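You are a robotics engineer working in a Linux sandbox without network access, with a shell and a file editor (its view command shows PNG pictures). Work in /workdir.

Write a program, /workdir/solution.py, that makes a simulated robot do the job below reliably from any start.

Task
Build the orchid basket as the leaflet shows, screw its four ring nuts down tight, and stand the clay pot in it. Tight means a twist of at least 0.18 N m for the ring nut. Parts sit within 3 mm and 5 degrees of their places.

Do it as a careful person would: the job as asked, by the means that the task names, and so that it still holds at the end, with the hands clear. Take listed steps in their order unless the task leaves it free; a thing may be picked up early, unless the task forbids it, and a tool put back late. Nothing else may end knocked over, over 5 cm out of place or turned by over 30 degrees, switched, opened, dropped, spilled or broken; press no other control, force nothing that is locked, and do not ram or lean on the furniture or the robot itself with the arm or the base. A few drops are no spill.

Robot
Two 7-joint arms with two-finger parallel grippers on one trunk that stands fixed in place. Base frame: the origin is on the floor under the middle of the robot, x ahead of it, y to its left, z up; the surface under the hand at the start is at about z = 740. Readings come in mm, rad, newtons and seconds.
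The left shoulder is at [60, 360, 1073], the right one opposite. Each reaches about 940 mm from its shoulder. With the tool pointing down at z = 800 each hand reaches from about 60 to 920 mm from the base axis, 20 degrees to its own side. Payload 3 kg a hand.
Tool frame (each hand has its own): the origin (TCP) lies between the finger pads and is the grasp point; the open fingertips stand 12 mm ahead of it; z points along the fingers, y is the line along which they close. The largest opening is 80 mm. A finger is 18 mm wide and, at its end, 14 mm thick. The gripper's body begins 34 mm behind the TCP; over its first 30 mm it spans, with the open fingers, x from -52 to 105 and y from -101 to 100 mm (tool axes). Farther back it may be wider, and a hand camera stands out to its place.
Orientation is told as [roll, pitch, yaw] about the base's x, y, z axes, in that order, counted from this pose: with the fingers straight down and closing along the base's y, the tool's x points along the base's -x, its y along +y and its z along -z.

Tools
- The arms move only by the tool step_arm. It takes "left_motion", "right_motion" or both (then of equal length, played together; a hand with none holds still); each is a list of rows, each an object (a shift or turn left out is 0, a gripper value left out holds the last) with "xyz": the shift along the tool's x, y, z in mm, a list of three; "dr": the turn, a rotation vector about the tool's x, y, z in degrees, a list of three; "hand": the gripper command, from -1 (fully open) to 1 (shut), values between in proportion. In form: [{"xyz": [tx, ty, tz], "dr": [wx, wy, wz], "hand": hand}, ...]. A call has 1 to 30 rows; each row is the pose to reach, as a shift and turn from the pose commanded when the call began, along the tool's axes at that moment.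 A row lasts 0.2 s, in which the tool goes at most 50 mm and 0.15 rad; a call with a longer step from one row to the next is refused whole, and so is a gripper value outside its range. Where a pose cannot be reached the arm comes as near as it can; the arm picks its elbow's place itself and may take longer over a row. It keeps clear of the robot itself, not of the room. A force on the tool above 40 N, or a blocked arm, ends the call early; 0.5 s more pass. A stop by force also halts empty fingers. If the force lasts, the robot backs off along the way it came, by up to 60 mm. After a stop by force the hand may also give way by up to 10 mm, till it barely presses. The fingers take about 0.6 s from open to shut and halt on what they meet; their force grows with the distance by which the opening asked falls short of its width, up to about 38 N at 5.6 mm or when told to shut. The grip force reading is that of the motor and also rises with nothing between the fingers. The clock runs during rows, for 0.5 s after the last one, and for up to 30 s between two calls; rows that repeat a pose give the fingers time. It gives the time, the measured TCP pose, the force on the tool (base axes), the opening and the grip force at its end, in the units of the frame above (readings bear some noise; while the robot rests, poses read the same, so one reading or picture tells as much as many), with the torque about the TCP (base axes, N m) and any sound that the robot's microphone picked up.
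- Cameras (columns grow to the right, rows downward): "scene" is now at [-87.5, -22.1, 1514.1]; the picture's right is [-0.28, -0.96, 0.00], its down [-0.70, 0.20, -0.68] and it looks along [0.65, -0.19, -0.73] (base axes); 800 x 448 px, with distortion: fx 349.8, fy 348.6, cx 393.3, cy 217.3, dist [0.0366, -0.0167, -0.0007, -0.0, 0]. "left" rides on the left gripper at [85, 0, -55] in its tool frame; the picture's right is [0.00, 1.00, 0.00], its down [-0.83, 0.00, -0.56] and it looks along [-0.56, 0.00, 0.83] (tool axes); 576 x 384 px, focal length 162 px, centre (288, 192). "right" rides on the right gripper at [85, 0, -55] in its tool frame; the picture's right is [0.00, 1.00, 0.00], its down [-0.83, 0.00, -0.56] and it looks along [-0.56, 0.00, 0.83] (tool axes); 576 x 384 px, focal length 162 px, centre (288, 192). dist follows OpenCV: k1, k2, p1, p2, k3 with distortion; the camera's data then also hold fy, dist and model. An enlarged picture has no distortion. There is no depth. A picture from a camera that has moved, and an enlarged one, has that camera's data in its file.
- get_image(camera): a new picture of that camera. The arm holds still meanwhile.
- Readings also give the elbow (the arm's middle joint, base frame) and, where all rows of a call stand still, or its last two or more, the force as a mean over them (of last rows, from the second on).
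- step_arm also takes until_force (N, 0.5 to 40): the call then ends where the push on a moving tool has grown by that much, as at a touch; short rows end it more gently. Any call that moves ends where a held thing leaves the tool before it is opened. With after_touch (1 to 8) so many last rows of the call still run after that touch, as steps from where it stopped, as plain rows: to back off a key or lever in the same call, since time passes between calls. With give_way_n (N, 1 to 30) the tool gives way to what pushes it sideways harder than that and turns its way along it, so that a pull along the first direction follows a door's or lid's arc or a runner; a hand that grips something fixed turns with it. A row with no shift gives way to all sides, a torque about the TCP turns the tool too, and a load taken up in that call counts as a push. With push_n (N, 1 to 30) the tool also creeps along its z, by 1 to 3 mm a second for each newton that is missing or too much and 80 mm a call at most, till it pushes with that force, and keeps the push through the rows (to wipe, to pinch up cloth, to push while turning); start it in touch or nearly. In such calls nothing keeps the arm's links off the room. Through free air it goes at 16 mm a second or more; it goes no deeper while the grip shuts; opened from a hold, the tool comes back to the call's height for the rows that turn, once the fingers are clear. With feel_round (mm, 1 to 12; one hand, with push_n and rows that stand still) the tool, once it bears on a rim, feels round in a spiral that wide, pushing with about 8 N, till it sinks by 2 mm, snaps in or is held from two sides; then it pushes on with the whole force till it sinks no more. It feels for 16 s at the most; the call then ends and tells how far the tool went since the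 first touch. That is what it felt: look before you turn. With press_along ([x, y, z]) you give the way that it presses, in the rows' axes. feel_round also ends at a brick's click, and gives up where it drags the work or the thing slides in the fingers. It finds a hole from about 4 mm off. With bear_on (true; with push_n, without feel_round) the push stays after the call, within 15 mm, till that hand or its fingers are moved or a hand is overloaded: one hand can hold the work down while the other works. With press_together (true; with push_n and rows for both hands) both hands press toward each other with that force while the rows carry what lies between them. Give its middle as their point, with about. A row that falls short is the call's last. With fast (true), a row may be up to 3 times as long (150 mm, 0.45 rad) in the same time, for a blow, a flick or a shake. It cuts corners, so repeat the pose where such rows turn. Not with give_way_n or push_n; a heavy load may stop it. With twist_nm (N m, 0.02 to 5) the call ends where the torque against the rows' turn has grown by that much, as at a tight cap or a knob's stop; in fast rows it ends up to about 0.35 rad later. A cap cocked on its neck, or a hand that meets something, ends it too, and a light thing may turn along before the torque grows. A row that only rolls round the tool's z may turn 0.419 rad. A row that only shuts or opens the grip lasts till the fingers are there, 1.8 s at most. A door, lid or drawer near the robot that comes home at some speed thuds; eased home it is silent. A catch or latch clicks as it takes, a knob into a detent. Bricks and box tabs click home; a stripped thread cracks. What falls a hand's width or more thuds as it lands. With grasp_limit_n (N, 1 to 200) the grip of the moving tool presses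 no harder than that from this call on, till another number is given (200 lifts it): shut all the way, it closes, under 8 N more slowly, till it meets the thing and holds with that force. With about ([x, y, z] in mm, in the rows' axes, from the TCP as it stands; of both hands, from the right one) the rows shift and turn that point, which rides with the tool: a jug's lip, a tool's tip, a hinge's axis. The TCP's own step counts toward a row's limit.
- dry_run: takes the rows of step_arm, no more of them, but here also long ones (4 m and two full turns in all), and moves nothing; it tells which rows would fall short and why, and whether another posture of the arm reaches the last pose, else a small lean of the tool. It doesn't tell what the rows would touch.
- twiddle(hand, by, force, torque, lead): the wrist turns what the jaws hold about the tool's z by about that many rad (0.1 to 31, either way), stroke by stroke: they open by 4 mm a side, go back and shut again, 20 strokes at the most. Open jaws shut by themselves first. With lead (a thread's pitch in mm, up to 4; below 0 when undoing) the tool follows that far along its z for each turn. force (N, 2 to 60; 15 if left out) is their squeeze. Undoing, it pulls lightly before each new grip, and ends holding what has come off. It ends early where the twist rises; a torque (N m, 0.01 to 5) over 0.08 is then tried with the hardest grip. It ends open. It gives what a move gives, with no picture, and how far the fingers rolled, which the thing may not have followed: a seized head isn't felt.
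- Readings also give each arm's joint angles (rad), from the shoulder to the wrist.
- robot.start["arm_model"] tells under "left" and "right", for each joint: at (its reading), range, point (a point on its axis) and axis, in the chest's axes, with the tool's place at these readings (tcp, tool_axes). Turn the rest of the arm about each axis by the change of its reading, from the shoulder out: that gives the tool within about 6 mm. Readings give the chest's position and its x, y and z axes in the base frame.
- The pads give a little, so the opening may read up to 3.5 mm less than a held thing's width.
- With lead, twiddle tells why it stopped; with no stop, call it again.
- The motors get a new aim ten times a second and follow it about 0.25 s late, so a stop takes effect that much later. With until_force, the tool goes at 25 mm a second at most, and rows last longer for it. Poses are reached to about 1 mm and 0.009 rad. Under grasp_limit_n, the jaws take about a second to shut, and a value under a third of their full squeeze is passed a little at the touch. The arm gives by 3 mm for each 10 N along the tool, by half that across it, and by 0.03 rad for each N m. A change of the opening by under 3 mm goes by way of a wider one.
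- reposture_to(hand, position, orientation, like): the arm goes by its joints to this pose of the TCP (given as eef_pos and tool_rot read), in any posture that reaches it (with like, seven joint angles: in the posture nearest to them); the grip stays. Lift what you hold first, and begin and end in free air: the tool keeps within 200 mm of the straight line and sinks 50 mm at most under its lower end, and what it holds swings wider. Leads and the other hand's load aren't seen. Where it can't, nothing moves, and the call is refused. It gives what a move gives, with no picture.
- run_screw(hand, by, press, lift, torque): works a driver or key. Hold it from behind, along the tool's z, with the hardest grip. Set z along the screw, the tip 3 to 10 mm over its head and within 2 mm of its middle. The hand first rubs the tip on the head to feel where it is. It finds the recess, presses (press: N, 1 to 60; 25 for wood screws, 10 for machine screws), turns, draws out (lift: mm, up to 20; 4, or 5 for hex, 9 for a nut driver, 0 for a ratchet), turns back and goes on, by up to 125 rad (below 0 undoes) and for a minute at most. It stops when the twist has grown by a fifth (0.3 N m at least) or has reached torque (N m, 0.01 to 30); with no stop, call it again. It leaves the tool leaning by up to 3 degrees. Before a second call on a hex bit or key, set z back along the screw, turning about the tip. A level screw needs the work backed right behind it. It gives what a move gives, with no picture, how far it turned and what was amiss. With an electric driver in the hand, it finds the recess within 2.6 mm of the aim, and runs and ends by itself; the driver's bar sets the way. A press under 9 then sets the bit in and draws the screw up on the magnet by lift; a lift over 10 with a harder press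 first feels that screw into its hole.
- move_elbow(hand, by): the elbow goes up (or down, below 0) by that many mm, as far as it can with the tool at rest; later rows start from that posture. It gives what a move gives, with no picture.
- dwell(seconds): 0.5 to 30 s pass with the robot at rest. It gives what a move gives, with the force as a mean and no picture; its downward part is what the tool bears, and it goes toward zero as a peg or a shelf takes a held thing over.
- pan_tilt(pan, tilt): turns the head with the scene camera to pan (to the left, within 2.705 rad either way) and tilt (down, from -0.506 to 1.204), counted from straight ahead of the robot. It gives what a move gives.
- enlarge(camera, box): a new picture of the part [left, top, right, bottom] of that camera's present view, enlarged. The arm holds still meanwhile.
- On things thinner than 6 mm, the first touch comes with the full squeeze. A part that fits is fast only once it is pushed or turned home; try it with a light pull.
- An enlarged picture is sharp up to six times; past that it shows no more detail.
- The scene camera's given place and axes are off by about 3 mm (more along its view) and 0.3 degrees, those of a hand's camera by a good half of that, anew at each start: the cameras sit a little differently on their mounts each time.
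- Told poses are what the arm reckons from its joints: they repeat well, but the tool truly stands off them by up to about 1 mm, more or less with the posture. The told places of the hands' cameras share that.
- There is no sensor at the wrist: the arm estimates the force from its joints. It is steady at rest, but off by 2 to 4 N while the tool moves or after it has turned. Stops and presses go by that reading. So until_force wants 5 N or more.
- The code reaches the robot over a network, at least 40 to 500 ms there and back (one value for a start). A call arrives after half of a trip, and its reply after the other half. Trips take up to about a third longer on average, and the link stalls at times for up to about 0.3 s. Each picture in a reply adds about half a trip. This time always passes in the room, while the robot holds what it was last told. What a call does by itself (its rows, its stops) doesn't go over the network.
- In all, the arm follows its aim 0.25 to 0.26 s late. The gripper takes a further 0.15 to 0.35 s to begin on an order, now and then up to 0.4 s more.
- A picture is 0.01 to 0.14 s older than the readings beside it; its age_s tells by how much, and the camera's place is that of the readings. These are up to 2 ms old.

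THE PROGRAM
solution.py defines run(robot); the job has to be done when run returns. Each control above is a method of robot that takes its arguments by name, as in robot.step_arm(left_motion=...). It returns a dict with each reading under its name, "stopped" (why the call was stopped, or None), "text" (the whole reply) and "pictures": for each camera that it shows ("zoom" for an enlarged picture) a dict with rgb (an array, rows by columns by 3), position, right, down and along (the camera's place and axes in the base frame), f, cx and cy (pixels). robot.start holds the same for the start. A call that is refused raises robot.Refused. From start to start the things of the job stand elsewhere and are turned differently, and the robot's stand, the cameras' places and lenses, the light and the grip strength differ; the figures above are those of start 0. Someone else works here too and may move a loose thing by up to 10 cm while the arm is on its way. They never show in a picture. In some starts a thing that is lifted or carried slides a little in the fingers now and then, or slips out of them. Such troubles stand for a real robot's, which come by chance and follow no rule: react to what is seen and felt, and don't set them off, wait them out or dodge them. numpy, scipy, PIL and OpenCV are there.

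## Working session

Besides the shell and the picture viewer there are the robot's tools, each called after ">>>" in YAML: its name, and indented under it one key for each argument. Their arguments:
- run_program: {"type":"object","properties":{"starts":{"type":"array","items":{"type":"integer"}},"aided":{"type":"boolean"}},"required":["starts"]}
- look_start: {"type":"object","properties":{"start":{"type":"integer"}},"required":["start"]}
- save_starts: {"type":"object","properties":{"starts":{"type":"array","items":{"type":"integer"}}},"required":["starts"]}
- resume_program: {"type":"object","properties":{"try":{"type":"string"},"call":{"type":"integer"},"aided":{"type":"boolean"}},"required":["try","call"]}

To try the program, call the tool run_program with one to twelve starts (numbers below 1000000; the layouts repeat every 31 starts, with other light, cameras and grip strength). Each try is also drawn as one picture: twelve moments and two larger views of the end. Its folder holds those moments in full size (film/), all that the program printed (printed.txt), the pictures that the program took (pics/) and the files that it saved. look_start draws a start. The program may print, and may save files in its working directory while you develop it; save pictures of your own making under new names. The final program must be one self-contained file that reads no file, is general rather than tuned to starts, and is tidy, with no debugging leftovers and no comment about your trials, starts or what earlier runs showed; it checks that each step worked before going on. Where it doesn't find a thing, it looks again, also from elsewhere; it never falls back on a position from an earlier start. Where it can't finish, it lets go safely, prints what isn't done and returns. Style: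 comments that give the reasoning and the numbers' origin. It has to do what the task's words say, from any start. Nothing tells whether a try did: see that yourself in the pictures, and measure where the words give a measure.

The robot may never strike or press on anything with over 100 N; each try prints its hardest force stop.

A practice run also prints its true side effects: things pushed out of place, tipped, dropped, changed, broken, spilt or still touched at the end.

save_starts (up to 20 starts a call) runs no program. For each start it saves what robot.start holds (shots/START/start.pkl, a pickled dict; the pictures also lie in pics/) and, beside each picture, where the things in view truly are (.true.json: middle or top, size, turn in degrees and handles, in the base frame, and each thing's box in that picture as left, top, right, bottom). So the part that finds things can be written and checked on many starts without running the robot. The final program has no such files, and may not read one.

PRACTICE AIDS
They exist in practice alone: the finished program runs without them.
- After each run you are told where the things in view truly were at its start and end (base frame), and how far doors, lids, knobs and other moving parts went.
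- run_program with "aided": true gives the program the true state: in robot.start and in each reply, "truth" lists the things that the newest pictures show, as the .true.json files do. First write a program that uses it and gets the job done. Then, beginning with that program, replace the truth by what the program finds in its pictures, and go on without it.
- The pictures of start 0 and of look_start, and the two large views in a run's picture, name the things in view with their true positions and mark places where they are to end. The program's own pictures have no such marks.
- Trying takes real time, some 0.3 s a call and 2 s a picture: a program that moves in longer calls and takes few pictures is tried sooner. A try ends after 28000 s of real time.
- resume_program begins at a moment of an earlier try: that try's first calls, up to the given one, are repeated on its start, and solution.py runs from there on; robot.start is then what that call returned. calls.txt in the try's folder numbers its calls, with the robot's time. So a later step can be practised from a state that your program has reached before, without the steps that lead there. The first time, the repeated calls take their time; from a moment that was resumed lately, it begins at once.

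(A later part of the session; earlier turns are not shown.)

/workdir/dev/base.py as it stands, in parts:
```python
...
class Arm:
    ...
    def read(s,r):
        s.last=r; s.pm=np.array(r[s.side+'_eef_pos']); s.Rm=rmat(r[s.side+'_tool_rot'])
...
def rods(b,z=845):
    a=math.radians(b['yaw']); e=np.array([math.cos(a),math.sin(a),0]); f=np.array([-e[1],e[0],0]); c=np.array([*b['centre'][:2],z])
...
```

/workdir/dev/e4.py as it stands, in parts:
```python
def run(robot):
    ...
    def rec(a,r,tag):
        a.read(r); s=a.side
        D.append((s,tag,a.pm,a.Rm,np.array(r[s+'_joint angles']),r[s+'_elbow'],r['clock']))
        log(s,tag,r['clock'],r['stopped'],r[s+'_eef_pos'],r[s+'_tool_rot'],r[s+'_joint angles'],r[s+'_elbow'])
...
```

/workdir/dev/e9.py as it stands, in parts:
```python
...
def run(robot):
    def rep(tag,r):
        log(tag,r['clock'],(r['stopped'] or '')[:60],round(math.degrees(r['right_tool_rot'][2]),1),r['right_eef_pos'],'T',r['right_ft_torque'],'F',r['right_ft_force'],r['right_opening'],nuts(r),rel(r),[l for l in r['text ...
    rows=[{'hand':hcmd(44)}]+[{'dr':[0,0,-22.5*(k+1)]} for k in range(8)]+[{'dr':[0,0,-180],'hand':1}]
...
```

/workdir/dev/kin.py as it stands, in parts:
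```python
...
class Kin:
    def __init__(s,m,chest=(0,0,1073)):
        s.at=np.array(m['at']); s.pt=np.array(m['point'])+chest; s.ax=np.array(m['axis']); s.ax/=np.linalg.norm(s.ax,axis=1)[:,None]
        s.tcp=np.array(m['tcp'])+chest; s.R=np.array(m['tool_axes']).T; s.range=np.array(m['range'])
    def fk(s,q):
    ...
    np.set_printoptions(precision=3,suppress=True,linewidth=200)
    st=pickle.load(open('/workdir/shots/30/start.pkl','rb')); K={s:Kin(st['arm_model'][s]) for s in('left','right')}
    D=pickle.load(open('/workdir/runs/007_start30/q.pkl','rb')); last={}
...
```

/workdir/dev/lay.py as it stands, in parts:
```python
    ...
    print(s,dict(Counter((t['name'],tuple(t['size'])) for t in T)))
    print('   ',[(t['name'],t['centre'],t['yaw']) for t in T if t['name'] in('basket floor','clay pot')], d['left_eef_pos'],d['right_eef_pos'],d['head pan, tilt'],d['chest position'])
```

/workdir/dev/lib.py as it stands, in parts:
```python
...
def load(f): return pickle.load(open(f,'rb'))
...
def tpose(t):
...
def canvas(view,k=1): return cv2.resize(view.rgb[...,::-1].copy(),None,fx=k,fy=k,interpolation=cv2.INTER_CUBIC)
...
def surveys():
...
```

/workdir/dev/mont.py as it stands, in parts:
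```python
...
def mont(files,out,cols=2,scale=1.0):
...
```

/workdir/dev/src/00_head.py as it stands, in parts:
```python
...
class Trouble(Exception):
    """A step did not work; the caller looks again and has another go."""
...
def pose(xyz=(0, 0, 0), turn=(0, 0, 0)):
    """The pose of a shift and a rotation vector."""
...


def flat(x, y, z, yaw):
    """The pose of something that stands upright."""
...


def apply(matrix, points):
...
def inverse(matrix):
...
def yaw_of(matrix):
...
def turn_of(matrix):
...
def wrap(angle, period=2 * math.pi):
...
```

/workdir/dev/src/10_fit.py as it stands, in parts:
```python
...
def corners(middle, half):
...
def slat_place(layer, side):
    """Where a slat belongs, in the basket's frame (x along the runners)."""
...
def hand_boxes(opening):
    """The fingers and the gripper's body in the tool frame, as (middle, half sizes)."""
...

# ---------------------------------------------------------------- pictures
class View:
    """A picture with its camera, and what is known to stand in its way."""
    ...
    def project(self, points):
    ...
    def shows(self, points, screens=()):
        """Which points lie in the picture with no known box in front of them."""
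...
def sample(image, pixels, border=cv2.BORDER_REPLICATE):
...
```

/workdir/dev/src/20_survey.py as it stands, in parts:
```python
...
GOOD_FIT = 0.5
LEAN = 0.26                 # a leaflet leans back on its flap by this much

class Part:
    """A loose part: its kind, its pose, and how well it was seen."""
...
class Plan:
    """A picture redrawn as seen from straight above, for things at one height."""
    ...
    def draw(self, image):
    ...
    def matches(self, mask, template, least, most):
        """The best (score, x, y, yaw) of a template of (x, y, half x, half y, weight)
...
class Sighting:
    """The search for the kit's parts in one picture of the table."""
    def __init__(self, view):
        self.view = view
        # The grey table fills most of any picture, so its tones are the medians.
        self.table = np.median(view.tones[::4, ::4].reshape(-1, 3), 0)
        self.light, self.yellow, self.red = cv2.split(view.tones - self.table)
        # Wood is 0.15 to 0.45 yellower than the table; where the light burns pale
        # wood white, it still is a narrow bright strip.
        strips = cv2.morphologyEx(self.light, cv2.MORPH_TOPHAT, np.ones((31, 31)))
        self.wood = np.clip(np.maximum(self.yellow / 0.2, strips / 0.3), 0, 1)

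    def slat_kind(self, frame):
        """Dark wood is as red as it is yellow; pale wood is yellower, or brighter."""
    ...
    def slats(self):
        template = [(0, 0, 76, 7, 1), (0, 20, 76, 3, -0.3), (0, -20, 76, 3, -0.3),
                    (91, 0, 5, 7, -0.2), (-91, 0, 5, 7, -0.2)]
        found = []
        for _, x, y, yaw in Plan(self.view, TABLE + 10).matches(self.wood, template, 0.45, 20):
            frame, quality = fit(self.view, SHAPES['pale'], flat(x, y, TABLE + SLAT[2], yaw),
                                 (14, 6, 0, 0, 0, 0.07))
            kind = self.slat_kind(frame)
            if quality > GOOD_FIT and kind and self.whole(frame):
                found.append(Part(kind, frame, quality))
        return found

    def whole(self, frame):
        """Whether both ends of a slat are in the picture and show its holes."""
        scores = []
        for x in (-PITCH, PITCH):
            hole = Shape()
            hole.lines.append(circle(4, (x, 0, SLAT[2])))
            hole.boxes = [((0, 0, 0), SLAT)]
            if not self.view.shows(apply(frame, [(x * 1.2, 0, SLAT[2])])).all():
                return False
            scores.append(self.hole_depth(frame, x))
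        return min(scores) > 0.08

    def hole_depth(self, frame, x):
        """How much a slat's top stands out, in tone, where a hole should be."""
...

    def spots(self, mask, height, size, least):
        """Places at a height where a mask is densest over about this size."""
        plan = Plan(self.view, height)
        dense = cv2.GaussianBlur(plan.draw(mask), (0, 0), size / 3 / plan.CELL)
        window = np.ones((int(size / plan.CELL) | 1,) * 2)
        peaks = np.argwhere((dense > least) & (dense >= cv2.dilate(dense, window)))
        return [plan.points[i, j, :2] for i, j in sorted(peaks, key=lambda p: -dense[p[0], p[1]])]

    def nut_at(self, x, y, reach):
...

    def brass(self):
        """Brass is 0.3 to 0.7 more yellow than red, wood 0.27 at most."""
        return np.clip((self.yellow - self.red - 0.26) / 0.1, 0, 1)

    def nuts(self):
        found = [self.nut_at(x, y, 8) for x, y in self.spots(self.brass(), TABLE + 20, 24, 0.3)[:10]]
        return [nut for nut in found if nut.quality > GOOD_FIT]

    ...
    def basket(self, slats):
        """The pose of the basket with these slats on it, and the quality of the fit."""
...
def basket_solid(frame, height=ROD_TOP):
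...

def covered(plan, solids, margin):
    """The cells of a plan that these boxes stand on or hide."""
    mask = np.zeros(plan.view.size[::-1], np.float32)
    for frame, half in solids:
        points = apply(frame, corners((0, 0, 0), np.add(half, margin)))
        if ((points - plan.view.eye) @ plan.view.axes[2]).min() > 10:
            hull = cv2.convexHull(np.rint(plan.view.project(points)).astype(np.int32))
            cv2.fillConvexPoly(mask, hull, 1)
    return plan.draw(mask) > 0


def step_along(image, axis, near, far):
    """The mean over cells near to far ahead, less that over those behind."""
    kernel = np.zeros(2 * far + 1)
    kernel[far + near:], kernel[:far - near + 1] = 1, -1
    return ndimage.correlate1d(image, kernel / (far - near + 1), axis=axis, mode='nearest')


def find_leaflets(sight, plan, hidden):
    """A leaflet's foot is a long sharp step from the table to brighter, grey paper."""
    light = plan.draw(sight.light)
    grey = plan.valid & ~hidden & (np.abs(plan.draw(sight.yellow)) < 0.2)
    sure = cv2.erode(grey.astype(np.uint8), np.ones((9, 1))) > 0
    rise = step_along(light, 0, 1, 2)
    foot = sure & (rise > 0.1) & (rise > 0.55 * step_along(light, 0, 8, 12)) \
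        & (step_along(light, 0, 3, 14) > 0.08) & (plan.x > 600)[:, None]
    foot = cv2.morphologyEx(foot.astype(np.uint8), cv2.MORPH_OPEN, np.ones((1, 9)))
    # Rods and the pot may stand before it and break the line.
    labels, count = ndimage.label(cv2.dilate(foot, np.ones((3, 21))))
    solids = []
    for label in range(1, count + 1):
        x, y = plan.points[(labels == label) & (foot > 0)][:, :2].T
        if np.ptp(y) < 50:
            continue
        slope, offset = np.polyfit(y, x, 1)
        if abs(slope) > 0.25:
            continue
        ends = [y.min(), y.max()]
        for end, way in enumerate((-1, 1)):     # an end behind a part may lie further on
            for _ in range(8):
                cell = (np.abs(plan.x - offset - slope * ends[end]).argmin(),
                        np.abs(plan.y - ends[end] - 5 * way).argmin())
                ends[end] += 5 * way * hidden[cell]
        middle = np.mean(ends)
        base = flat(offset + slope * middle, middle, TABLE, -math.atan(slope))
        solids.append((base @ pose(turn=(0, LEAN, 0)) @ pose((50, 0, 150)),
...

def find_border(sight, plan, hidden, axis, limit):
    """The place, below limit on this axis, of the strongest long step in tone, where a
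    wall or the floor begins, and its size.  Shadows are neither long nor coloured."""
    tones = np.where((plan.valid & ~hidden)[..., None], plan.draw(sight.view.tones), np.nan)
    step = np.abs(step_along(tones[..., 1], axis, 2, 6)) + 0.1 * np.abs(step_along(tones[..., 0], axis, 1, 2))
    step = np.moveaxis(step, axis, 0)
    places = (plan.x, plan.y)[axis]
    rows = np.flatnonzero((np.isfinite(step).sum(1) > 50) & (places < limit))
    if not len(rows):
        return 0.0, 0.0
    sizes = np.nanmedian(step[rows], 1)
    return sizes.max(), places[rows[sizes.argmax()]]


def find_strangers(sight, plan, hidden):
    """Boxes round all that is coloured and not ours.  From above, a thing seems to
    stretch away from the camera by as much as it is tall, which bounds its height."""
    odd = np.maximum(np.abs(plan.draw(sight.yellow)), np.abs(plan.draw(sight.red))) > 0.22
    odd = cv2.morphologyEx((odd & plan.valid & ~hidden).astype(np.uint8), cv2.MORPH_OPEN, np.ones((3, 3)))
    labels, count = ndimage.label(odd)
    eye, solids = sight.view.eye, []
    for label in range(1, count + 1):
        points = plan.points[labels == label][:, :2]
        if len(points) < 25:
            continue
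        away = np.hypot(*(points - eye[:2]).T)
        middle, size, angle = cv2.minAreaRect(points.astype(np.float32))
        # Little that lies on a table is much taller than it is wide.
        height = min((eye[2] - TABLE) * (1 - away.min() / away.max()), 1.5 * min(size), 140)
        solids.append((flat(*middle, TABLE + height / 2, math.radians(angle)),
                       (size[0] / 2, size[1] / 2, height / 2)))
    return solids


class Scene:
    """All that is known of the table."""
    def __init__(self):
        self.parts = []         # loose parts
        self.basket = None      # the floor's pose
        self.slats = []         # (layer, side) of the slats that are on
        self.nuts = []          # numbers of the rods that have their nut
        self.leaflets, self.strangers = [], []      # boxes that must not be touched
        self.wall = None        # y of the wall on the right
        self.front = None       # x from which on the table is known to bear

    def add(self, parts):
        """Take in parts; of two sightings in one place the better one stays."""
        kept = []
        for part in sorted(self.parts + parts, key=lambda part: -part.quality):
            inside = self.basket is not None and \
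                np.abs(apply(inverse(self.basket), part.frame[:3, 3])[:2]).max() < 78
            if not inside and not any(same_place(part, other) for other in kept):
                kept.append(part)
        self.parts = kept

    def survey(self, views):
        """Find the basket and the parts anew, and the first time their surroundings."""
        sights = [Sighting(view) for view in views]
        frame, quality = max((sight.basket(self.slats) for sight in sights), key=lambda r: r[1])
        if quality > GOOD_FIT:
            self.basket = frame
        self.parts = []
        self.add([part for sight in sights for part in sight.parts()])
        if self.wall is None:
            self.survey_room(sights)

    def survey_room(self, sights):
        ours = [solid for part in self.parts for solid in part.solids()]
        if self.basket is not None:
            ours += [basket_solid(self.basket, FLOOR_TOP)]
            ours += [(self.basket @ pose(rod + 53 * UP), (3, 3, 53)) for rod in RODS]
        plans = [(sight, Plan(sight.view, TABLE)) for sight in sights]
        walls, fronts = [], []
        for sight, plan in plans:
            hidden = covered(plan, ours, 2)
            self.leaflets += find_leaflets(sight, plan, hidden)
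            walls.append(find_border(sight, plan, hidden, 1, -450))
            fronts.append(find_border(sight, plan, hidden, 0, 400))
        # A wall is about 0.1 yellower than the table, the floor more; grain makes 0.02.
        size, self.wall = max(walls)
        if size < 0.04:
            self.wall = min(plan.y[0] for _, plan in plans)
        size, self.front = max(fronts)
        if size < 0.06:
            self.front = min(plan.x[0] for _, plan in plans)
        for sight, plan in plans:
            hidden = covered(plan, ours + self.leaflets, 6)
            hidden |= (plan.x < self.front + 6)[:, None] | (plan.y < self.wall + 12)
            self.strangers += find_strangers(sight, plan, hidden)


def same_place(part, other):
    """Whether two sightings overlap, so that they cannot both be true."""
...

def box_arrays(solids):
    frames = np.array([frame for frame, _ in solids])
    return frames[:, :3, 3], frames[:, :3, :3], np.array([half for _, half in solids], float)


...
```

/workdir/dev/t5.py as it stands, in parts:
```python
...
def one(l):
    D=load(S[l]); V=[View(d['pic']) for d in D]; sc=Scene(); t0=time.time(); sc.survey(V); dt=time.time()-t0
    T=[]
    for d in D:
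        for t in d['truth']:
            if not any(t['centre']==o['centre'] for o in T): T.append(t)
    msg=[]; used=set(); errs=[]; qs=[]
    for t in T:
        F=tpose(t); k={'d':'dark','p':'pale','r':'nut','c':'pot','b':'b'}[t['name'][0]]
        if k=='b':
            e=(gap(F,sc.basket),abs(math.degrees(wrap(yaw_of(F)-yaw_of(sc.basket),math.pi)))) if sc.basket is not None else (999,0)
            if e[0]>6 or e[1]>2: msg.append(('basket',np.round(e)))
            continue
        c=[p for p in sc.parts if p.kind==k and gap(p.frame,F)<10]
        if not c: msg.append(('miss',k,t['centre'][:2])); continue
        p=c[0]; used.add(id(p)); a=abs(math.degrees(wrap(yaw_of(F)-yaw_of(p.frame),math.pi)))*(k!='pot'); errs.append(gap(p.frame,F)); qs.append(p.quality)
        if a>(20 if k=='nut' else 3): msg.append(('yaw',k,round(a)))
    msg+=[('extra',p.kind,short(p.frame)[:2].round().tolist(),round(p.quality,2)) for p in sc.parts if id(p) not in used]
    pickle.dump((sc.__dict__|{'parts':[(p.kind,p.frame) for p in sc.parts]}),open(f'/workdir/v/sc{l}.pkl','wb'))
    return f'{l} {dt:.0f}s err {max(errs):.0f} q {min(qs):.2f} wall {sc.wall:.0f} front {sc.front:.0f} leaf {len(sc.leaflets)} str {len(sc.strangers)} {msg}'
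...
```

```bash
cd /workdir/dev; cat > t6.py <<'E'
from lib import *
S=surveys(); ims=[]
for l,P,k in ((0,(503,-534),'s'),(1,(660,6),'s'),(6,(728,132),'s'),(10,(651,-337),'s'),(13,(710,-535),'s'),(24,(830,126),'s'),(10,(492,-245),'n'),(22,(503,-231),'n'),(25,(510,-248),'n'),(1,(728,-232),'n'),(5,(581,-34),'n'),(28,(731,-263),'n')):
    D=load(S[l]); V=[View(d['pic']) for d in D]; P3=np.array([*P,750.])
    i=int(np.argmax([min(*v.project(P3),*(v.size-v.project(P3))) for v in V])); v=V[i]; u=v.project(P3); s=Sighting(v)
    if k=='s':
        t=min(D[i]['truth'],key=lambda t:np.hypot(*(np.array(t['centre'][:2])-P))); F,q=fit(v,SHAPES['pale'],tpose(t),(6,6,0,0,0,.05))
        m=[np.round(c,2).tolist() for c in Plan(v,750).matches(s.wood,[(0, 0, 76, 7, 1), (0, 20, 76, 3, -0.3), (0, -20, 76, 3, -0.3),(91, 0, 5, 7, -0.2), (-91, 0, 5, 7, -0.2)],.2,30) if math.hypot(c[1]-P[0],c[2]-P[1])<50]
        print(l,i,round(q,2),s.whole(F),round(s.hole_depth(F,66),2),round(s.hole_depth(F,-66),2),s.slat_kind(F),m)
    else: print(l,i,round(s.nut_at(*P,8).quality,2),[p.round() for p in s.spots(s.brass(),760,24,.1) if math.hypot(*(p-P))<30])
    ims.append(cv2.getRectSubPix(canvas(v),(280,200),(float(u[0]),float(u[1]))))
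mont(ims,'/workdir/v/m1.png',6,1)
E
python3 t6.py
```

```text
0 0 0.87 False 1.52 1.42 pale [[0.84, 501.54, -526.0, 1.48]]
1 3 0.83 False 1.27 1.33 pale [[0.87, 662.68, 5.38, 0.17]]
6 3 0.83 True 1.24 1.07 dark [[0.59, 719.46, 138.2, 1.4]]
10 2 0.79 False 1.28 1.42 pale [[0.89, 663.86, -339.06, 0.17], [0.56, 699.86, -337.06, 0.0]]
13 2 0.92 False 1.38 0.41 pale [[0.78, 716.87, -530.34, 0.7]]
24 3 0.9 True 1.46 1.61 dark [[0.64, 785.54, 123.3, 1.66], [0.5, 839.54, 91.3, 0.7]]
10 0 0.89 [array([ 493., -250.])]
22 0 0.89 [array([ 501., -231.])]
25 0 0.91 [array([ 511., -251.])]
1 2 0.11 []
5 0 0.23 [array([598., -57.])]
28 2 0.34 []
```

View /workdir/v/m1.png

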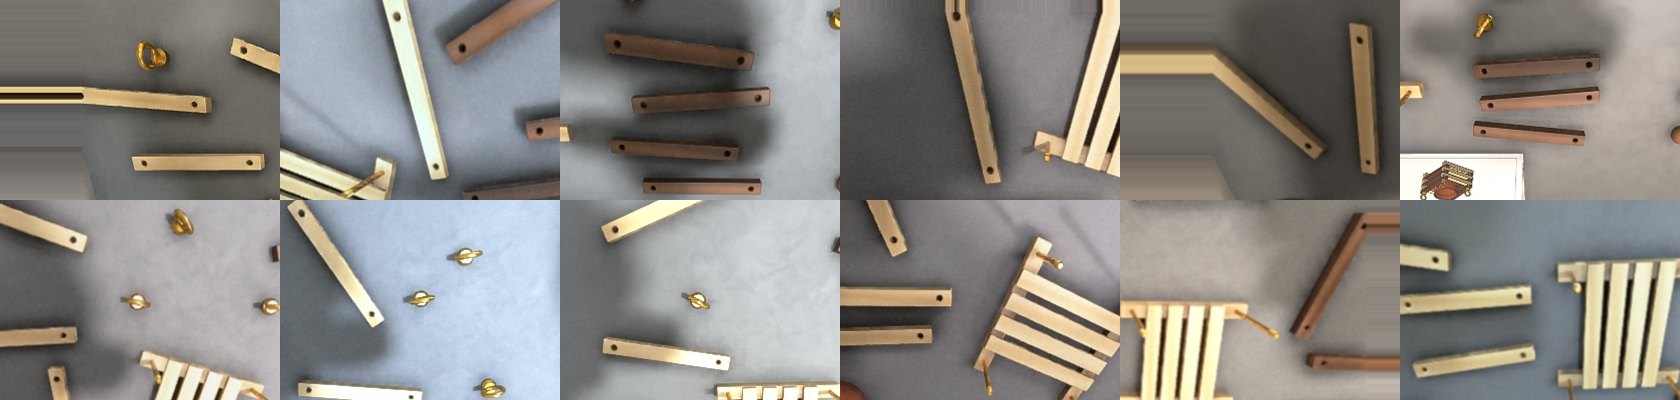

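```bash
cd /workdir/dev; python3 - <<'E'
f='src/20_survey.py'; s=open(f).read()
def rep(a,b):
    global s
    assert s.count(a)==1,a; s=s.replace(a,b)
rep("""        self.wood = np.clip(np.maximum(self.yellow / 0.2, strips / 0.3), 0, 1)
""","""        strips *= view.rgb[..., 1] > 215
        self.wood = np.clip(np.maximum(self.yellow / 0.2, strips / 0.15), 0, 1)
        # Brass is 0.3 to 0.7 more yellow than red, wood 0.27 at most.
        self.brass = np.clip((self.yellow - self.red - 0.26) / 0.1, 0, 1)

    def leave_out(self, solids):
        \"\"\"Search no more where these boxes stand.\"\"\"
        free = 1 - outline(self.view, solids, 3)
        self.wood, self.brass = self.wood * free, self.brass * free
""")
a=s.index("    def whole(self"); b=s.index("    def spots(")
s=s[:a]+'''    def holes_up(self, frame):
        """Whether a slat shows a hole on top at each end that is in view: a hole is
        darker than the wood beside it by 1 or so, the wood's grain by 0.15."""
        depths = []
        for x in (-PITCH, PITCH):
            hole = apply(frame, [(x + dx, dy, SLAT[2]) for dx in (-2, 0, 2) for dy in (-2, 0, 2)])
            wood = apply(frame, [(x + dx, dy, SLAT[2]) for dx in (-9, 9) for dy in (-3, 0, 3)])
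            if self.view.shows(wood).all():
                hole, wood = (sample(self.light, self.view.project(points)[None])
                              for points in (hole, wood))
                depths.append(np.abs(hole - np.median(wood)).max())
        return bool(depths) and min(depths) > 0.25

'''+s[b:]
rep("""            if quality > GOOD_FIT and kind and self.whole(frame):
                found.append(Part(kind, frame, quality))""","""            seen = self.view.shows(apply(frame, np.linspace(-1, 1, 20)[:, None] * (80, 0, 0))).mean()
            if quality > GOOD_FIT and seen > 0.7 and self.holes_up(frame):
                found.append(Part(kind, frame, quality * (0.5 + 0.5 * seen)))""")
a=s.index("    def brass(self"); b=s.index("    def nuts(")
s=s[:a]+s[b:]
rep("self.spots(self.brass(), TABLE + 20, 24, 0.3)[:10]","self.spots(self.brass, TABLE + 20, 24, 0.1)[:8]")
a=s.index("def covered("); b=s.index("def step_along")
s=s[:a]+'''def floor_solids(frame):
    """The bare floor and its rods."""
    return [basket_solid(frame, FLOOR_TOP)] + \\
        [(frame @ pose(rod + UP * ROD_TOP / 2), (3, 3, ROD_TOP / 2)) for rod in RODS]


def outline(view, solids, margin):
    """A mask of the pixels that these boxes cover."""
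    mask = np.zeros(view.size[::-1], np.float32)
    for frame, half in solids:
        points = apply(frame, corners((0, 0, 0), np.add(half, margin)))
        if ((points - view.eye) @ view.axes[2]).min() > 10:
            hull = cv2.convexHull(np.rint(view.project(points)).astype(np.int32))
            cv2.fillConvexPoly(mask, hull, 1)
    return mask


'''+s[b:]
rep("hidden = covered(plan, ours, 2)","hidden = plan.draw(outline(sight.view, ours, 2)) > 0")
rep("hidden = covered(plan, ours + self.leaflets, 6)","hidden = plan.draw(outline(sight.view, ours + self.leaflets, 8)) > 0")
rep("""            ours += [basket_solid(self.basket, FLOOR_TOP)]
            ours += [(self.basket @ pose(rod + 53 * UP), (3, 3, 53)) for rod in RODS]
""","""            ours += floor_solids(self.basket)
""")
rep("""        self.parts = []
        self.add([""","""        for sight in sights:
            sight.leave_out(self.basket_solids() + self.leaflets + self.strangers)
        self.parts = []
        self.add([""")
rep("""    def survey(self, views):""","""    def basket_solids(self):
        if self.basket is None:
            return []
        solids = floor_solids(self.basket)
        solids += [(self.basket @ slat_place(*place), SLAT) for place in self.slats]
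        return solids + [(self.basket @ pose(RODS[rod] + UP * (STACK_TOP + 21)), (15, 15, 21))
                         for rod in self.nuts]

    def to_place(self, kind):
        \"\"\"How many parts of a kind are not on the basket yet.\"\"\"
        if kind in LAYERS:
            return 2 * LAYERS.count(kind) - sum(LAYERS[layer] == kind for layer, _ in self.slats)
        return len(RODS) - len(self.nuts) if kind == 'nut' else 1

    def loose(self, kind):
        return [part for part in self.parts if part.kind == kind]

    def survey(self, views):""")
rep("""            if not inside and not any(same_place(part, other) for other in kept):""","""            spare = sum(other.kind == part.kind for other in kept) >= self.to_place(part.kind)
            if not (inside or spare or any(same_place(part, other) for other in kept)):""")
rep("""        if abs(slope) > 0.25:
            continue
""","""        # Lines printed on a sheet look like further feet behind its own.
        middle = plan.view.project(np.array([x.mean(), y.mean(), TABLE])).astype(int)
        if abs(slope) > 0.25 or outline(plan.view, solids, 2)[middle[1], middle[0]] \\
                and x.mean() > min(frame[0, 3] for frame, _ in solids) - 60:
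            continue
""")
open(f,'w').write(s)
E
export OMP_NUM_THREADS=1 OPENBLAS_NUM_THREADS=1; python3 t5.py | grep -v '\[\]$'
cat > t7.py <<'E'
from lib import *
S=surveys(); ims=[]
def px(P): return np.stack([(520-P[...,1])/3,(1150-P[...,0])/3],-1)
for l in [int(a) for a in sys.argv[1:]]:
    V=[View(d['pic']) for d in load(S[l])]; sc=load(f'/workdir/v/sc{l}.pkl')
    X,Y=np.meshgrid(np.arange(1150,200,-3),np.arange(520,-700,-3),indexing='ij'); P=np.stack([X,Y,X*0+740],-1)
    O=[sample(v.rgb[...,::-1].copy(),v.project(P),cv2.BORDER_CONSTANT) for v in V]
    im=O[2].copy(); im[:,:195]=O[3][:,:195]; im[175:,195:]=O[0][175:,195:]; im[175:,:195]=O[1][175:,:195]
    for F,h in sc['leaflets']: 
        c=px(apply(F,corners((0,0,0),h)))[[0,2,3,1]]; cv2.polylines(im,[c.astype(np.int32)],True,(0,0,255),1)
    for F,h in sc['strangers']:
        c=px(apply(F,corners((0,0,0),h)))[[0,2,6,4]]; cv2.polylines(im,[c.astype(np.int32)],True,(0,255,0) if h[2]<30 else (255,0,255),1)
    cv2.line(im,(int((520-sc['wall'])/3),0),(int((520-sc['wall'])/3),400),(255,255,0)); cv2.line(im,(0,int((1150-sc['front'])/3)),(500,int((1150-sc['front'])/3)),(255,255,0))
    cv2.putText(im,str(l),(5,305),0,.7,(0,0,255),2); ims.append(im)
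mont(ims,'/workdir/v/m1.png',4,1)
E
python3 t7.py 0 1 4 8 17 21 24 29
```

```text
1 6s err 3 q 0.70 wall -531 front 331 leaf 5 str 13 [('yaw', 'nut', 82)]
19 5s err 4 q 0.73 wall -526 front 283 leaf 4 str 15 [('yaw', 'nut', 38)]
24 6s err 2 q 0.76 wall -531 front 329 leaf 4 str 13 [('yaw', 'nut', 31)]
```

View /workdir/v/m1.png

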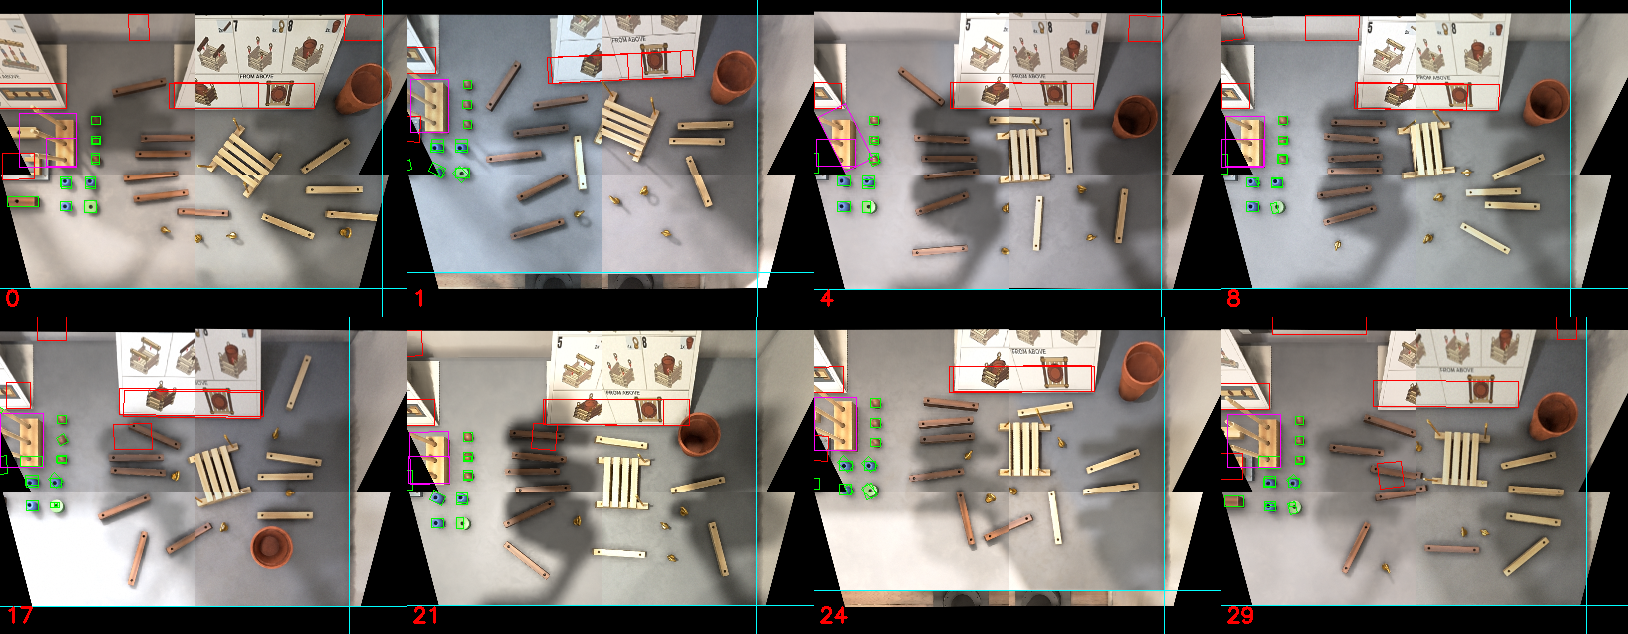

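```bash
cd /workdir/dev; python3 - <<'E'
f='src/20_survey.py'; s=open(f).read()
a=s.index("def find_leaflets("); b=s.index("def find_border(")
s=s[:a]+'''def find_leaflets(sight, plan, hidden, behind_pot):
    """A leaflet's foot is a long sharp step from the table to brighter, grey paper."""
    light = plan.draw(sight.light)
    grey = plan.valid & ~hidden & (np.abs(plan.draw(sight.yellow)) < 0.2)
    rise = step_along(light, 0, 1, 2)
    foot = cv2.erode(grey.astype(np.uint8), np.ones((7, 1))) & (plan.x > 600)[:, None]
    foot &= (rise > 0.1) & (rise > 0.4 * step_along(light, 0, 8, 12)) & (step_along(light, 0, 3, 14) > 0.08)
    foot = cv2.morphologyEx(foot, cv2.MORPH_OPEN, np.ones((1, 9)))
    labels, count = ndimage.label(cv2.dilate(foot, np.ones((3, 21))))   # rods break the line
    solids = []
    for label in range(1, count + 1):
        x, y = plan.points[(labels == label) & (foot > 0)][:, :2].T
        if np.ptp(y) < 50:
            continue
        slope, offset = np.polyfit(y, x, 1)
        ends = [y.min(), y.max()]
        # Unlike a shadow's edge, the paper's has a thin printed line close behind it.
        back, along = np.meshgrid(np.arange(-4, 26), np.linspace(*ends, 40), indexing='ij')
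        strip = np.dstack([offset + slope * along + back, along, 0 * along + TABLE])
        profile = np.median(sample(sight.light, plan.view.project(strip)), 1)
        line = (np.minimum(np.maximum.accumulate(profile), profile[-6:].max()) - profile).max()
        column, row = plan.view.project(np.array([x.mean(), y.mean(), TABLE])).astype(int)
        if DEBUG: print('   ', round(x.mean()), np.round(ends), round(line,3), outline(plan.view, solids, 0)[row, column])
        if abs(slope) > 0.25 or line < 0.02 or outline(plan.view, solids, 0)[row, column]:
            continue
        for end, way in enumerate((-1, 1)):     # an end behind the pot may lie further on
            for _ in range(8):
                ends[end] += 5 * way * behind_pot[np.abs(plan.x - offset - slope * ends[end]).argmin(),
                                                  np.abs(plan.y - ends[end] - 8 * way).argmin()]
        middle = np.mean(ends)
        base = flat(offset + slope * middle, middle, TABLE, -math.atan(slope))
        solids.append((base @ pose(turn=(0, LEAN, 0)) @ pose((50, 0, 150)),
                       (50, np.ptp(ends) / 2 + 3, 150)))
    return solids


'''+s[b:]
s=s.replace("""            self.leaflets += find_leaflets(sight, plan, hidden)""","""            pot = outline(sight.view, [box for pot in self.loose('pot') for box in pot.solids()], 0)
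            self.leaflets += find_leaflets(sight, plan, hidden, plan.draw(pot) > 0)""")
open(f,'w').write(s)
E
cat > t8.py <<'E'
import lib
from lib import *
S=surveys()
for l in (0,17,21,29,8,24):
    print(l); lib.DEBUG=True
    V=[View(d['pic']) for d in load(S[l])]; sc=Scene(); d=load(f'/workdir/v/sc{l}.pkl'); sc.basket=d['basket']; sc.parts=[Part(*p) for p in d['parts']]
    sc.survey_room([Sighting(v) for v in V])
    F,h=max(sc.leaflets,key=lambda s:s[1][1]); base=F@inverse(pose(turn=(0,LEAN,0))@pose((50,0,150))); r=[]
    for lean in np.arange(0,.6,.02):
        y,z=np.meshgrid(np.arange(-200,200,2.),np.arange(10,250,2.)); P=apply(base@pose(turn=(0,lean,0)),np.dstack([0*y,y,z])); ok=V[2].shows(P.reshape(-1,3))&V[3].shows(P.reshape(-1,3))
        a,b=[cv2.GaussianBlur(sample(v.tones[...,1],v.project(P)),(0,0),2).ravel()[ok] for v in V[2:]]; r.append((np.corrcoef(a,b)[0,1],lean))
    print(' lean',np.round(max(r),2))
E
python3 t8.py
```

```text
0
    614 [420. 510.] 0.041 0.0
    823 [-422.   10.] 0.145 0.0
    933 [-358. -278.] 0.007 1.0
    1029 [-626. -518.] 0.021 0.0
    824 [-255.   -3.] 0.019 0.0
    824 [323. 523.] 0.063 0.0
    889 [371. 525.] 0.006 1.0
    962 [533. 593.] 0.003 1.0
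    1029 [  1. 159.] 0.0 0.0
 lean [0.97 0.44]
17
    850 [-258.  148.] 0.038 0.0
    1097 [-428. -352.] 0.0 0.0
    752 [ 64. 176.] 0.024 0.0
    855 [-268.  160.] 0.076 0.0
    875 [432. 500.] 0.05 0.0
    948 [486. 582.] 0.0 1.0
    1080 [474. 526.] 0.0 1.0
    1081 [174. 422.] 0.0 0.0
    1094 [268. 320.] 0.0 0.0
 lean [0.92 0.44]
21
    826 [-285.  109.] 0.111 0.0
    1029 [-529. -443.] 0.001 0.0
    751 [ 71. 147.] 0.137 0.0
    826 [-247.  127.] 0.143 0.0
    826 [441. 521.] 0.074 0.0
    891 [489. 555.] 0.001 1.0
    1033 [477. 529.] 0.0 0.0
 lean [1.  0.5]
29
    663 [459. 525.] 0.385 0.0
    641 [-13.  37.] 0.045 0.0
    880 [-369.   59.] 0.065 0.0
    1084 [-571. -491.] 0.002 0.0
    1102 [199. 259.] 0.001 1.0
    636 [-28.  38.] 0.052 0.0
    774 [ 50. 172.] 0.006 0.0
    873 [-282.   48.] 0.101 1.0
    873 [378. 542.] 0.04 0.0
    945 [428. 580.] 0.001 1.0
    994 [-286. -230.] 0.001 1.0
    1098 [ 86. 364.] 0.0 0.0
 lean [0.89 0.44]
8
    822 [-311.  115.] 0.069 0.0
    1029 [-403. -343.] 0.0 0.0
    694 [131. 181.] 0.108 0.0
    821 [-219.  109.] 0.048 0.0
    824 [437. 517.] 0.091 0.0
    889 [485. 549.] 0.001 1.0
    1027 [109. 263.] 0.005 1.0
    1030 [441. 523.] 0.0 0.0
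 lean [0.99 0.5 ]
24
    717 [481. 539.] 0.06 0.0
    924 [-318.  110.] 0.054 0.0
    702 [ 91. 185.] 0.01 0.0
    923 [433. 567.] 0.058 0.0
    926 [-311.   99.] 0.107 0.0
    1004 [485. 607.] 0.0 1.0
    1061 [-239. -177.] 0.004 1.0
 lean [0.98 0.42]
```

```bash
cd /workdir/dev; python3 - <<'E'
f='src/20_survey.py'; s=open(f).read()
a=s.index("        # Unlike a shadow's edge"); b=s.index("        for end, way in enumerate((-1, 1)):")
s=s[:a]+'''        # Unlike a shadow's edge, it has drawings behind it, over a tenth of the paper.
        back = plan.x[:, None] - offset - slope * plan.y
        paper = (back > 8) & (back < 64) & (plan.y > ends[0]) & (plan.y < ends[1]) & plan.valid
        column, row = plan.view.project(np.array([x.mean(), y.mean(), TABLE])).astype(int)
        if abs(slope) > 0.25 or (paper & ink).sum() < 0.05 * paper.sum() \\
                or outline(plan.view, solids, 0)[row, column]:
            continue
'''+s[b:]
s=s.replace("def find_leaflets(sight, plan, hidden, behind_pot):","def find_leaflets(sight, plan, hidden, behind_pot, nearest):").replace("(plan.x > 600)[:, None]","(plan.x > nearest)[:, None]")
s=s.replace("    rise = step_along(light, 0, 1, 2)\n","    ink = (plan.draw(sight.yellow) > 0.2) & ~ndimage.binary_dilation(hidden, iterations=2)\n    rise = step_along(light, 0, 1, 2)\n")
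s=s.replace("plan.draw(pot) > 0)","plan.draw(pot) > 0,\n                                           self.basket[0, 3] + 60)").replace("LEAN = 0.26                 # a leaflet leans back on its flap by this much","LEAN = 0.4                  # a leaflet leans back on its flap by 0.42 to 0.5")
s=s.replace("""        if self.basket is not None:
            ours += floor_solids(self.basket)
""","""        ours += floor_solids(self.basket)
""").replace("        if self.wall is None:\n","        if self.wall is None and self.basket is not None:\n")
open(f,'w').write(s)
E
export OMP_NUM_THREADS=1 OPENBLAS_NUM_THREADS=1; python3 t5.py | grep -v '\[\]$'; python3 - <<'E'
import sys; sys.path.insert(0,'/workdir/dev')
from lib import *
for l in range(31):
    sc=load(f'/workdir/v/sc{l}.pkl'); o=[]
    for F,h in sc['leaflets']:
        b=F@inverse(pose(turn=(0,LEAN,0))@pose((50,0,150))); o.append('%d[%d,%d]'%(b[0,3],b[1,3]-h[1],b[1,3]+h[1]))
    print(l,' '.join(o),end=' | ')
E
```

```text
1 6s err 3 q 0.70 wall -531 front 331 leaf 3 str 13 [('yaw', 'nut', 82)]
19 6s err 4 q 0.73 wall -526 front 283 leaf 3 str 15 [('yaw', 'nut', 38)]
24 6s err 2 q 0.76 wall -531 front 329 leaf 3 str 13 [('yaw', 'nut', 31)]
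0 823[-424,13] 824[-258,0] 823[319,525] | 1 909[-341,96] 909[-307,85] 929[435,575] | 2 859[-327,104] 857[-278,103] 872[431,511] | 3 824[-350,115] 826[-254,99] 825[433,525] | 4 823[-318,113] 823[-253,102] 824[438,522] | 5 875[-330,109] 873[-289,104] 873[430,512] | 6 874[-363,108] 874[435,511] 876[-290,103] | 7 817[-308,125] 817[-262,119] 826[433,517] | 8 821[-313,118] 821[-222,112] 823[434,520] | 9 864[-371,64] 862[-282,57] 873[381,547] | 10 802[-360,-250] 802[-210,80] 802[-235,70] 825[382,472] | 11 876[-323,110] 874[-288,105] 875[433,507] | 12 820[-375,56] 822[-257,52] 824[380,472] | 13 874[-426,5] 877[-289,-1] 876[328,526] | 14 824[-321,108] 824[-257,102] 825[430,520] | 15 877[-336,117] 876[-288,101] 876[433,507] | 16 878[-324,115] 871[-287,100] 873[426,502] | 17 849[-261,150] 854[-270,163] 875[429,503] 1094[265,323] | 18 875[-324,109] 874[-291,103] 874[431,507] | 19 873[-320,113] 874[-284,103] 876[433,505] | 20 877[-325,74] 874[-283,102] 876[432,508] | 21 826[-328,111] 825[-249,130] 825[438,524] | 22 873[-321,110] 876[-288,103] 875[433,507] | 23 876[-324,111] 876[-285,104] 874[430,500] | 24 924[-321,112] 923[430,570] 926[-313,102] | 25 875[-331,107] 873[-286,105] 873[435,509] | 26 819[-353,84] 819[-258,75] 830[373,471] | 27 873[-363,104] 871[-289,102] 870[432,506] | 28 915[-367,67] 914[-311,60] 924[372,570] | 29 880[-372,62] 872[-285,51] 872[375,545] | 30 825[-327,110] 826[-254,103] 826[437,521] | 
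```

```bash
cd /workdir/dev; python3 - <<'E'
f='src/20_survey.py'; s=open(f).read()
s=s[:s.index("def box_arrays(")]
open(f,'w').write(s)
E
cat > src/15_boxes.py <<'E'
# ---------------------------------------------------------------- clearances
FAR = 60.0      # gaps wider than this are not worked out


def box_arrays(solids):
    """Middles, axes and half sizes of a list of (pose, half sizes)."""
    frames = np.array([frame for frame, _ in solids])
    return frames[:, :3, 3], frames[:, :3, :3], np.array([half for _, half in solids], float)


def separations(solids, others):
    """The gap between each box and each other one (below 0 they overlap): the
    widest one along their faces' normals and the cross products of their edges."""
    gaps = np.full((len(solids), len(others)), FAR)
    if not gaps.size:
        return gaps
    (middle, axes, half), (middle2, axes2, half2) = box_arrays(solids), box_arrays(others)
    reach, reach2 = ((np.abs(r) * h[:, None]).sum(2) for r, h in ((axes, half), (axes2, half2)))
    a, b = np.nonzero((np.abs(middle[:, None] - middle2) - reach[:, None] - reach2).max(2) < FAR)
    turn = axes[a].transpose(0, 2, 1) @ axes2[b]
    shift = ((middle2[b] - middle[a])[:, None] @ axes[a])[:, 0]
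    size, half, half2 = np.abs(turn), half[a], half2[b]
    first = np.abs(shift) - half - (size * half2[:, None]).sum(2)
    second = np.abs((turn * shift[..., None]).sum(1)) - half2 - (size * half[..., None]).sum(1)
    i, j = [1, 2, 0], [2, 0, 1]
    cross = np.abs(shift[:, j, None] * turn[:, i] - shift[:, i, None] * turn[:, j]) \
        - half[:, i, None] * size[:, j] - half[:, j, None] * size[:, i] \
        - half2[:, None, i] * size[..., j] - half2[:, None, j] * size[..., i]
    length = np.sqrt(np.maximum(1 - turn ** 2, 0))
    cross = np.where(length > 0.05, cross / np.maximum(length, 0.05), -1e3).reshape(-1, 9)
    gaps[a, b] = np.minimum(np.hstack([first, second, cross]).max(1), FAR)
    return gaps


def clearance(solids, others):
    return separations(solids, others).min(initial=FAR)


def placed(frame, solids):
    return [(frame @ local, half) for local, half in solids]


def grown(solids, margin):
    return [(frame, np.add(half, margin)) for frame, half in solids]


E
cat > src/30_arm.py <<'E'
# ---------------------------------------------------------------- the arms
# The tool with its fingers straight down, closing along y; its camera is then on the
# robot's side and looks outward.
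DOWN = np.diag([-1.0, 1.0, -1.0, 1.0])
ROW_MM, ROW_RAD = 45.0, 0.145       # just within a row's limits
TOUCH = 8.0         # N; the force reading itself wanders by 4 N while the tool moves
# What rides on the hand beside the gripper, in the tool frame: a small box, the
# camera, its bracket, and the flange with its bump.
HAND_FITTINGS = [(pose((-41, 0, -62)), (13, 18, 20)), (pose((93, 0, -65.5)), (19, 15, 18.5)),
                 (pose((55, 0, -82), (0, -0.38, 0)), (30, 12, 7)),
                 (pose((0, 0, -140)), (45, 45, 30)), (pose((0, -65, -135)), (25, 28, 25))]


def hand_solids(opening):
    """The hand in the tool frame.  All but the fingers is grown by 4 mm, so that it
    keeps further off than they must."""
    body, *fingers = [(pose(middle), half) for middle, half in hand_boxes(opening)]
    return fingers + grown([body] + HAND_FITTINGS, 4)


def tool_at(x, y, z, yaw):
    return flat(x, y, z, yaw) @ DOWN


def raised(frame, height):
    return pose(height * UP) @ frame


def between(start, goal, spin=None):
    """Poses from start to goal, a row apart.  spin: how far to turn about the vertical
    on the way, which may be the long way round."""
    spin = wrap(yaw_of(goal) - yaw_of(start)) if spin is None else spin
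    shift = goal[:3, 3] - start[:3, 3]
    lean = turn_of(inverse(start) @ pose(turn=-spin * UP) @ goal)
    count = math.ceil(max(np.linalg.norm(shift) / ROW_MM,
                          (abs(spin) + np.linalg.norm(lean)) / ROW_RAD, 1e-6))
    shares = np.arange(1, count + 1)[:, None] / count
    poses = np.tile(np.eye(4), (count, 1, 1))
    poses[:, :3, :3] = Rotation.from_rotvec(shares * spin * UP).as_matrix() @ start[:3, :3] \
        @ Rotation.from_rotvec(shares * lean).as_matrix()
    poses[:, :3, 3] = start[:3, 3] + shares * shift
    return list(poses)


class Linkage:
    """An arm's joints, from the model that the robot gives."""

    def __init__(self, start, side):
        model = start['arm_model'][side]
        chest = pose(start['chest position'])
        chest[:3, :3] = np.array(start['chest axes']).T
        self.zero, self.limits = np.array(model['at']), np.array(model['range'])
        self.points = apply(chest, model['point'])
        self.axes = np.array(model['axis']) @ chest[:3, :3].T
        self.axes /= np.linalg.norm(self.axes, axis=1, keepdims=True)
        self.tool = pose(model['tcp'])
        self.tool[:3, :3] = np.array(model['tool_axes']).T
        self.tool = chest @ self.tool
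        self.shoulder = self.points[0]

    def chain(self, joints):
        """The tool's pose, and each joint's point and axis."""
        turns = Rotation.from_rotvec(self.axes * (joints - self.zero)[:, None]).as_matrix()
        frame, points, axes = np.eye(4), np.empty((7, 3)), np.empty((7, 3))
        for k, turn in enumerate(turns):
            points[k] = frame[:3, :3] @ self.points[k] + frame[:3, 3]
            axes[k] = frame[:3, :3] @ self.axes[k]
            frame[:3, :3] = frame[:3, :3] @ turn
            frame[:3, 3] = points[k] - frame[:3, :3] @ self.points[k]
        return frame @ self.tool, points, axes

    def step(self, joints, goal):
        """The posture at a pose close by.  The robot gets there by the least motion of
        its joints, and so does this.  None at the end of the reach or of a joint."""
        for _ in range(8):
            tool, points, axes = self.chain(joints)
            error = np.append((goal - tool)[:3, 3] / 1000, turn_of(goal @ inverse(tool)))
            if np.abs(error[:3]).max() < 1e-3 and np.abs(error[3:]).max() < 5e-3:
                free = (joints > self.limits[:, 0] + 0.15) & (joints < self.limits[:, 1] - 0.15)
                return joints if free.all() and joints[3] > 0.75 else None  # 0.47 is straight
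            rates = np.vstack([np.cross(axes, tool[:3, 3] - points).T / 1000, axes.T])
            change = rates.T @ np.linalg.solve(rates @ rates.T + 1e-5 * np.eye(6), error)
            joints = joints + change * min(1, 0.4 / np.abs(change).max())
        return None

    def follow(self, joints, poses):
        """The postures along a path, or None if it cannot be followed."""
        postures = []
        for goal in poses:
            joints = self.step(joints, goal)
            if joints is None:
                return None
            postures.append(joints)
        return postures

    def spans(self, tool):
        """A quick test of the reach: the wrist lies 207 mm behind the TCP and 88 mm off
        the tool's axis, and may be 300 to 710 mm from the shoulder."""
        x, y, z = apply(inverse(tool), self.shoulder)
        return 300 < math.hypot(math.hypot(x, y) - 88, z + 207) < 710

    def upright(self, tool, swing=0.0):
        """The posture at a pose with the elbow over the arm, or swung to its left."""
        x, y, _ = tool[:3, 3] - self.shoulder
        bearing = math.atan2(y, x)
        joints = np.array([bearing + swing, 0.5, -swing, 1.7, 0, 0.95, 0])
        middle = self.limits[6].mean()
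        joints[6] = middle + wrap(bearing - yaw_of(tool @ DOWN) - middle)
        postures = self.follow(joints, between(self.chain(joints)[0], tool))
        return postures[-1] if postures else None

    def solids(self, joints):
        """Boxes round the elbow, the forearm (it bulges to the left) and the wrist."""
        _, points, axes = self.chain(joints)

        def box(middle, along, across, half):
            frame = pose(middle)
            frame[:3, :3] = np.column_stack([along, across, np.cross(along, across)])
            return frame, half
        return [box(points[3], axes[4], axes[3], (65, 111, 65)),
                box(points[4] - 110 * axes[4] + 37 * axes[5], axes[4], axes[5], (160, 93, 55)),
                box((points[5] + points[6]) / 2 - 15 * axes[6], axes[6], axes[5], (66, 56, 90))]


class Arm:
    """One arm: its readings, the pose last asked of it, and its plain moves."""

    def __init__(self, robot, side):
        self.robot, self.side = robot, side
        self.linkage = Linkage(robot.start, side)
        self.read(robot.start)
        self.aim = self.tool.copy()
        self.camera_error = np.zeros(3)     # in the tool frame
        self.load = []                      # boxes round what it holds, in the tool frame

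    def read(self, reply):
        def value(name):
            return np.array(reply[f'{self.side}_{name}'])
        self.tool = pose(value('eef_pos'))
        self.tool[:3, :3] = Rotation.from_euler('xyz', value('tool_rot')).as_matrix() @ DOWN[:3, :3]
        self.joints, self.opening = value('joint angles'), float(value('opening'))
        self.force, self.torque = value('ft_force'), value('ft_torque')

    def solids(self):
        return placed(self.tool, hand_solids(self.opening)) + self.linkage.solids(self.joints)

    def rows(self, poses):
        moves = [inverse(self.aim) @ goal for goal in poses]
        return [{'xyz': move[:3, 3].tolist(), 'dr': np.degrees(turn_of(move)).tolist()}
                for move in moves]

    def play(self, rows, **options):
        """Run rows, and tell why they were stopped, if they were."""
        reply = self.robot.step_arm(**{self.side + '_motion': rows}, **options)
        self.read(reply)
        return reply['stopped']

    def is_at(self, goal, mm, rad):
        error = inverse(goal) @ self.tool
        return np.linalg.norm(error[:3, 3]) < mm and np.linalg.norm(turn_of(error)) < rad

    def run(self, poses, opening=None):
        """Follow a path through free air."""
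        for first in range(0, len(poses), 30):
            part = poses[first:first + 30]
            rows = self.rows(part)
            if opening is not None:
                rows[0]['hand'] = 1 - opening / 40
            stopped = self.play(rows)
            # Rows count from the pose last asked for; where the tool is not there,
            # that pose is no longer known and the measured one stands in for it.
            self.aim = part[-1] if not stopped and self.is_at(part[-1], 2, 0.015) else self.tool
            if stopped or not self.is_at(part[-1], 12, 0.06):
                raise Trouble(f'the {self.side} arm did not arrive ({stopped})')

    def move(self, goal, opening=None):
        self.run(between(self.aim, goal), opening)

    def feel(self, goal, force=TOUCH):
        """Go straight and slowly to goal; True if a touch ended the move before."""
        start, poses = self.aim, between(self.aim, goal)
        stopped = self.play(self.rows(poses), until_force=force)
        self.aim = goal.copy()
        if stopped:     # the aim then lies on the line, as far along as the tool got
            way = (goal - start)[:3, 3]
            share = (self.tool - start)[:3, 3] @ way / (way @ way)
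            self.aim[:3, 3] = start[:3, 3] + share * way
        if not self.is_at(self.aim, 3, 0.02):
            self.aim = self.tool
        return bool(stopped) or not self.is_at(goal, 4, 0.05)

    def grip(self, opening):
        """Open the fingers to a width; 0 shuts them with their full force."""
        self.play([{'hand': 1 - opening / 40}])

    def reposture(self, joints):
        reply = self.robot.reposture_to(
            hand=self.side, position=self.aim[:3, 3].tolist(), like=joints.tolist(),
            orientation=Rotation.from_matrix((self.aim @ DOWN)[:3, :3]).as_euler('xyz').tolist())
        self.read(reply)
        if reply['stopped'] or not self.is_at(self.aim, 2, 0.015):
            self.aim = self.tool

    def picture(self, box):
        picture = self.robot.enlarge(camera=self.side, box=box)['pictures']['zoom']
        view = View(picture, [(self.tool, hand_boxes(self.opening))])
        view.eye -= self.tool[:3, :3] @ self.camera_error
        return view

    def look_at(self, points, margin=6):
        """A picture enlarged to these points (camera data as in the task)."""
        x, y, z = (apply(inverse(self.tool), points) - (85, 0, -55)).T
        depth = np.maximum(0.829 * z - 0.559 * x, 10)
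        pixels = (288, 192) + 162 * np.column_stack([y, -0.829 * x - 0.559 * z]) / depth[:, None]
        low = np.clip(pixels.min(0) - margin, 0, (576, 335))    # lower down is the gripper
        high = np.clip(pixels.max(0) + margin, 0, (576, 335))
        height = 2 * math.ceil(min(max((high - low)[0] / 1.5, (high - low)[1], 64), 384) / 2)
        size = np.array([height * 3 // 2, height])
        corner = np.clip((low + high - size) / 2, 0, (576, 384) - size).astype(int)
        return self.picture([*corner.tolist(), *(corner + size).tolist()])


E
grep -n "531\|-44[0-9]" /workdir/runs/009_start30/log.txt | cut -c1-200 | head -5
```

```text
(no output)
```

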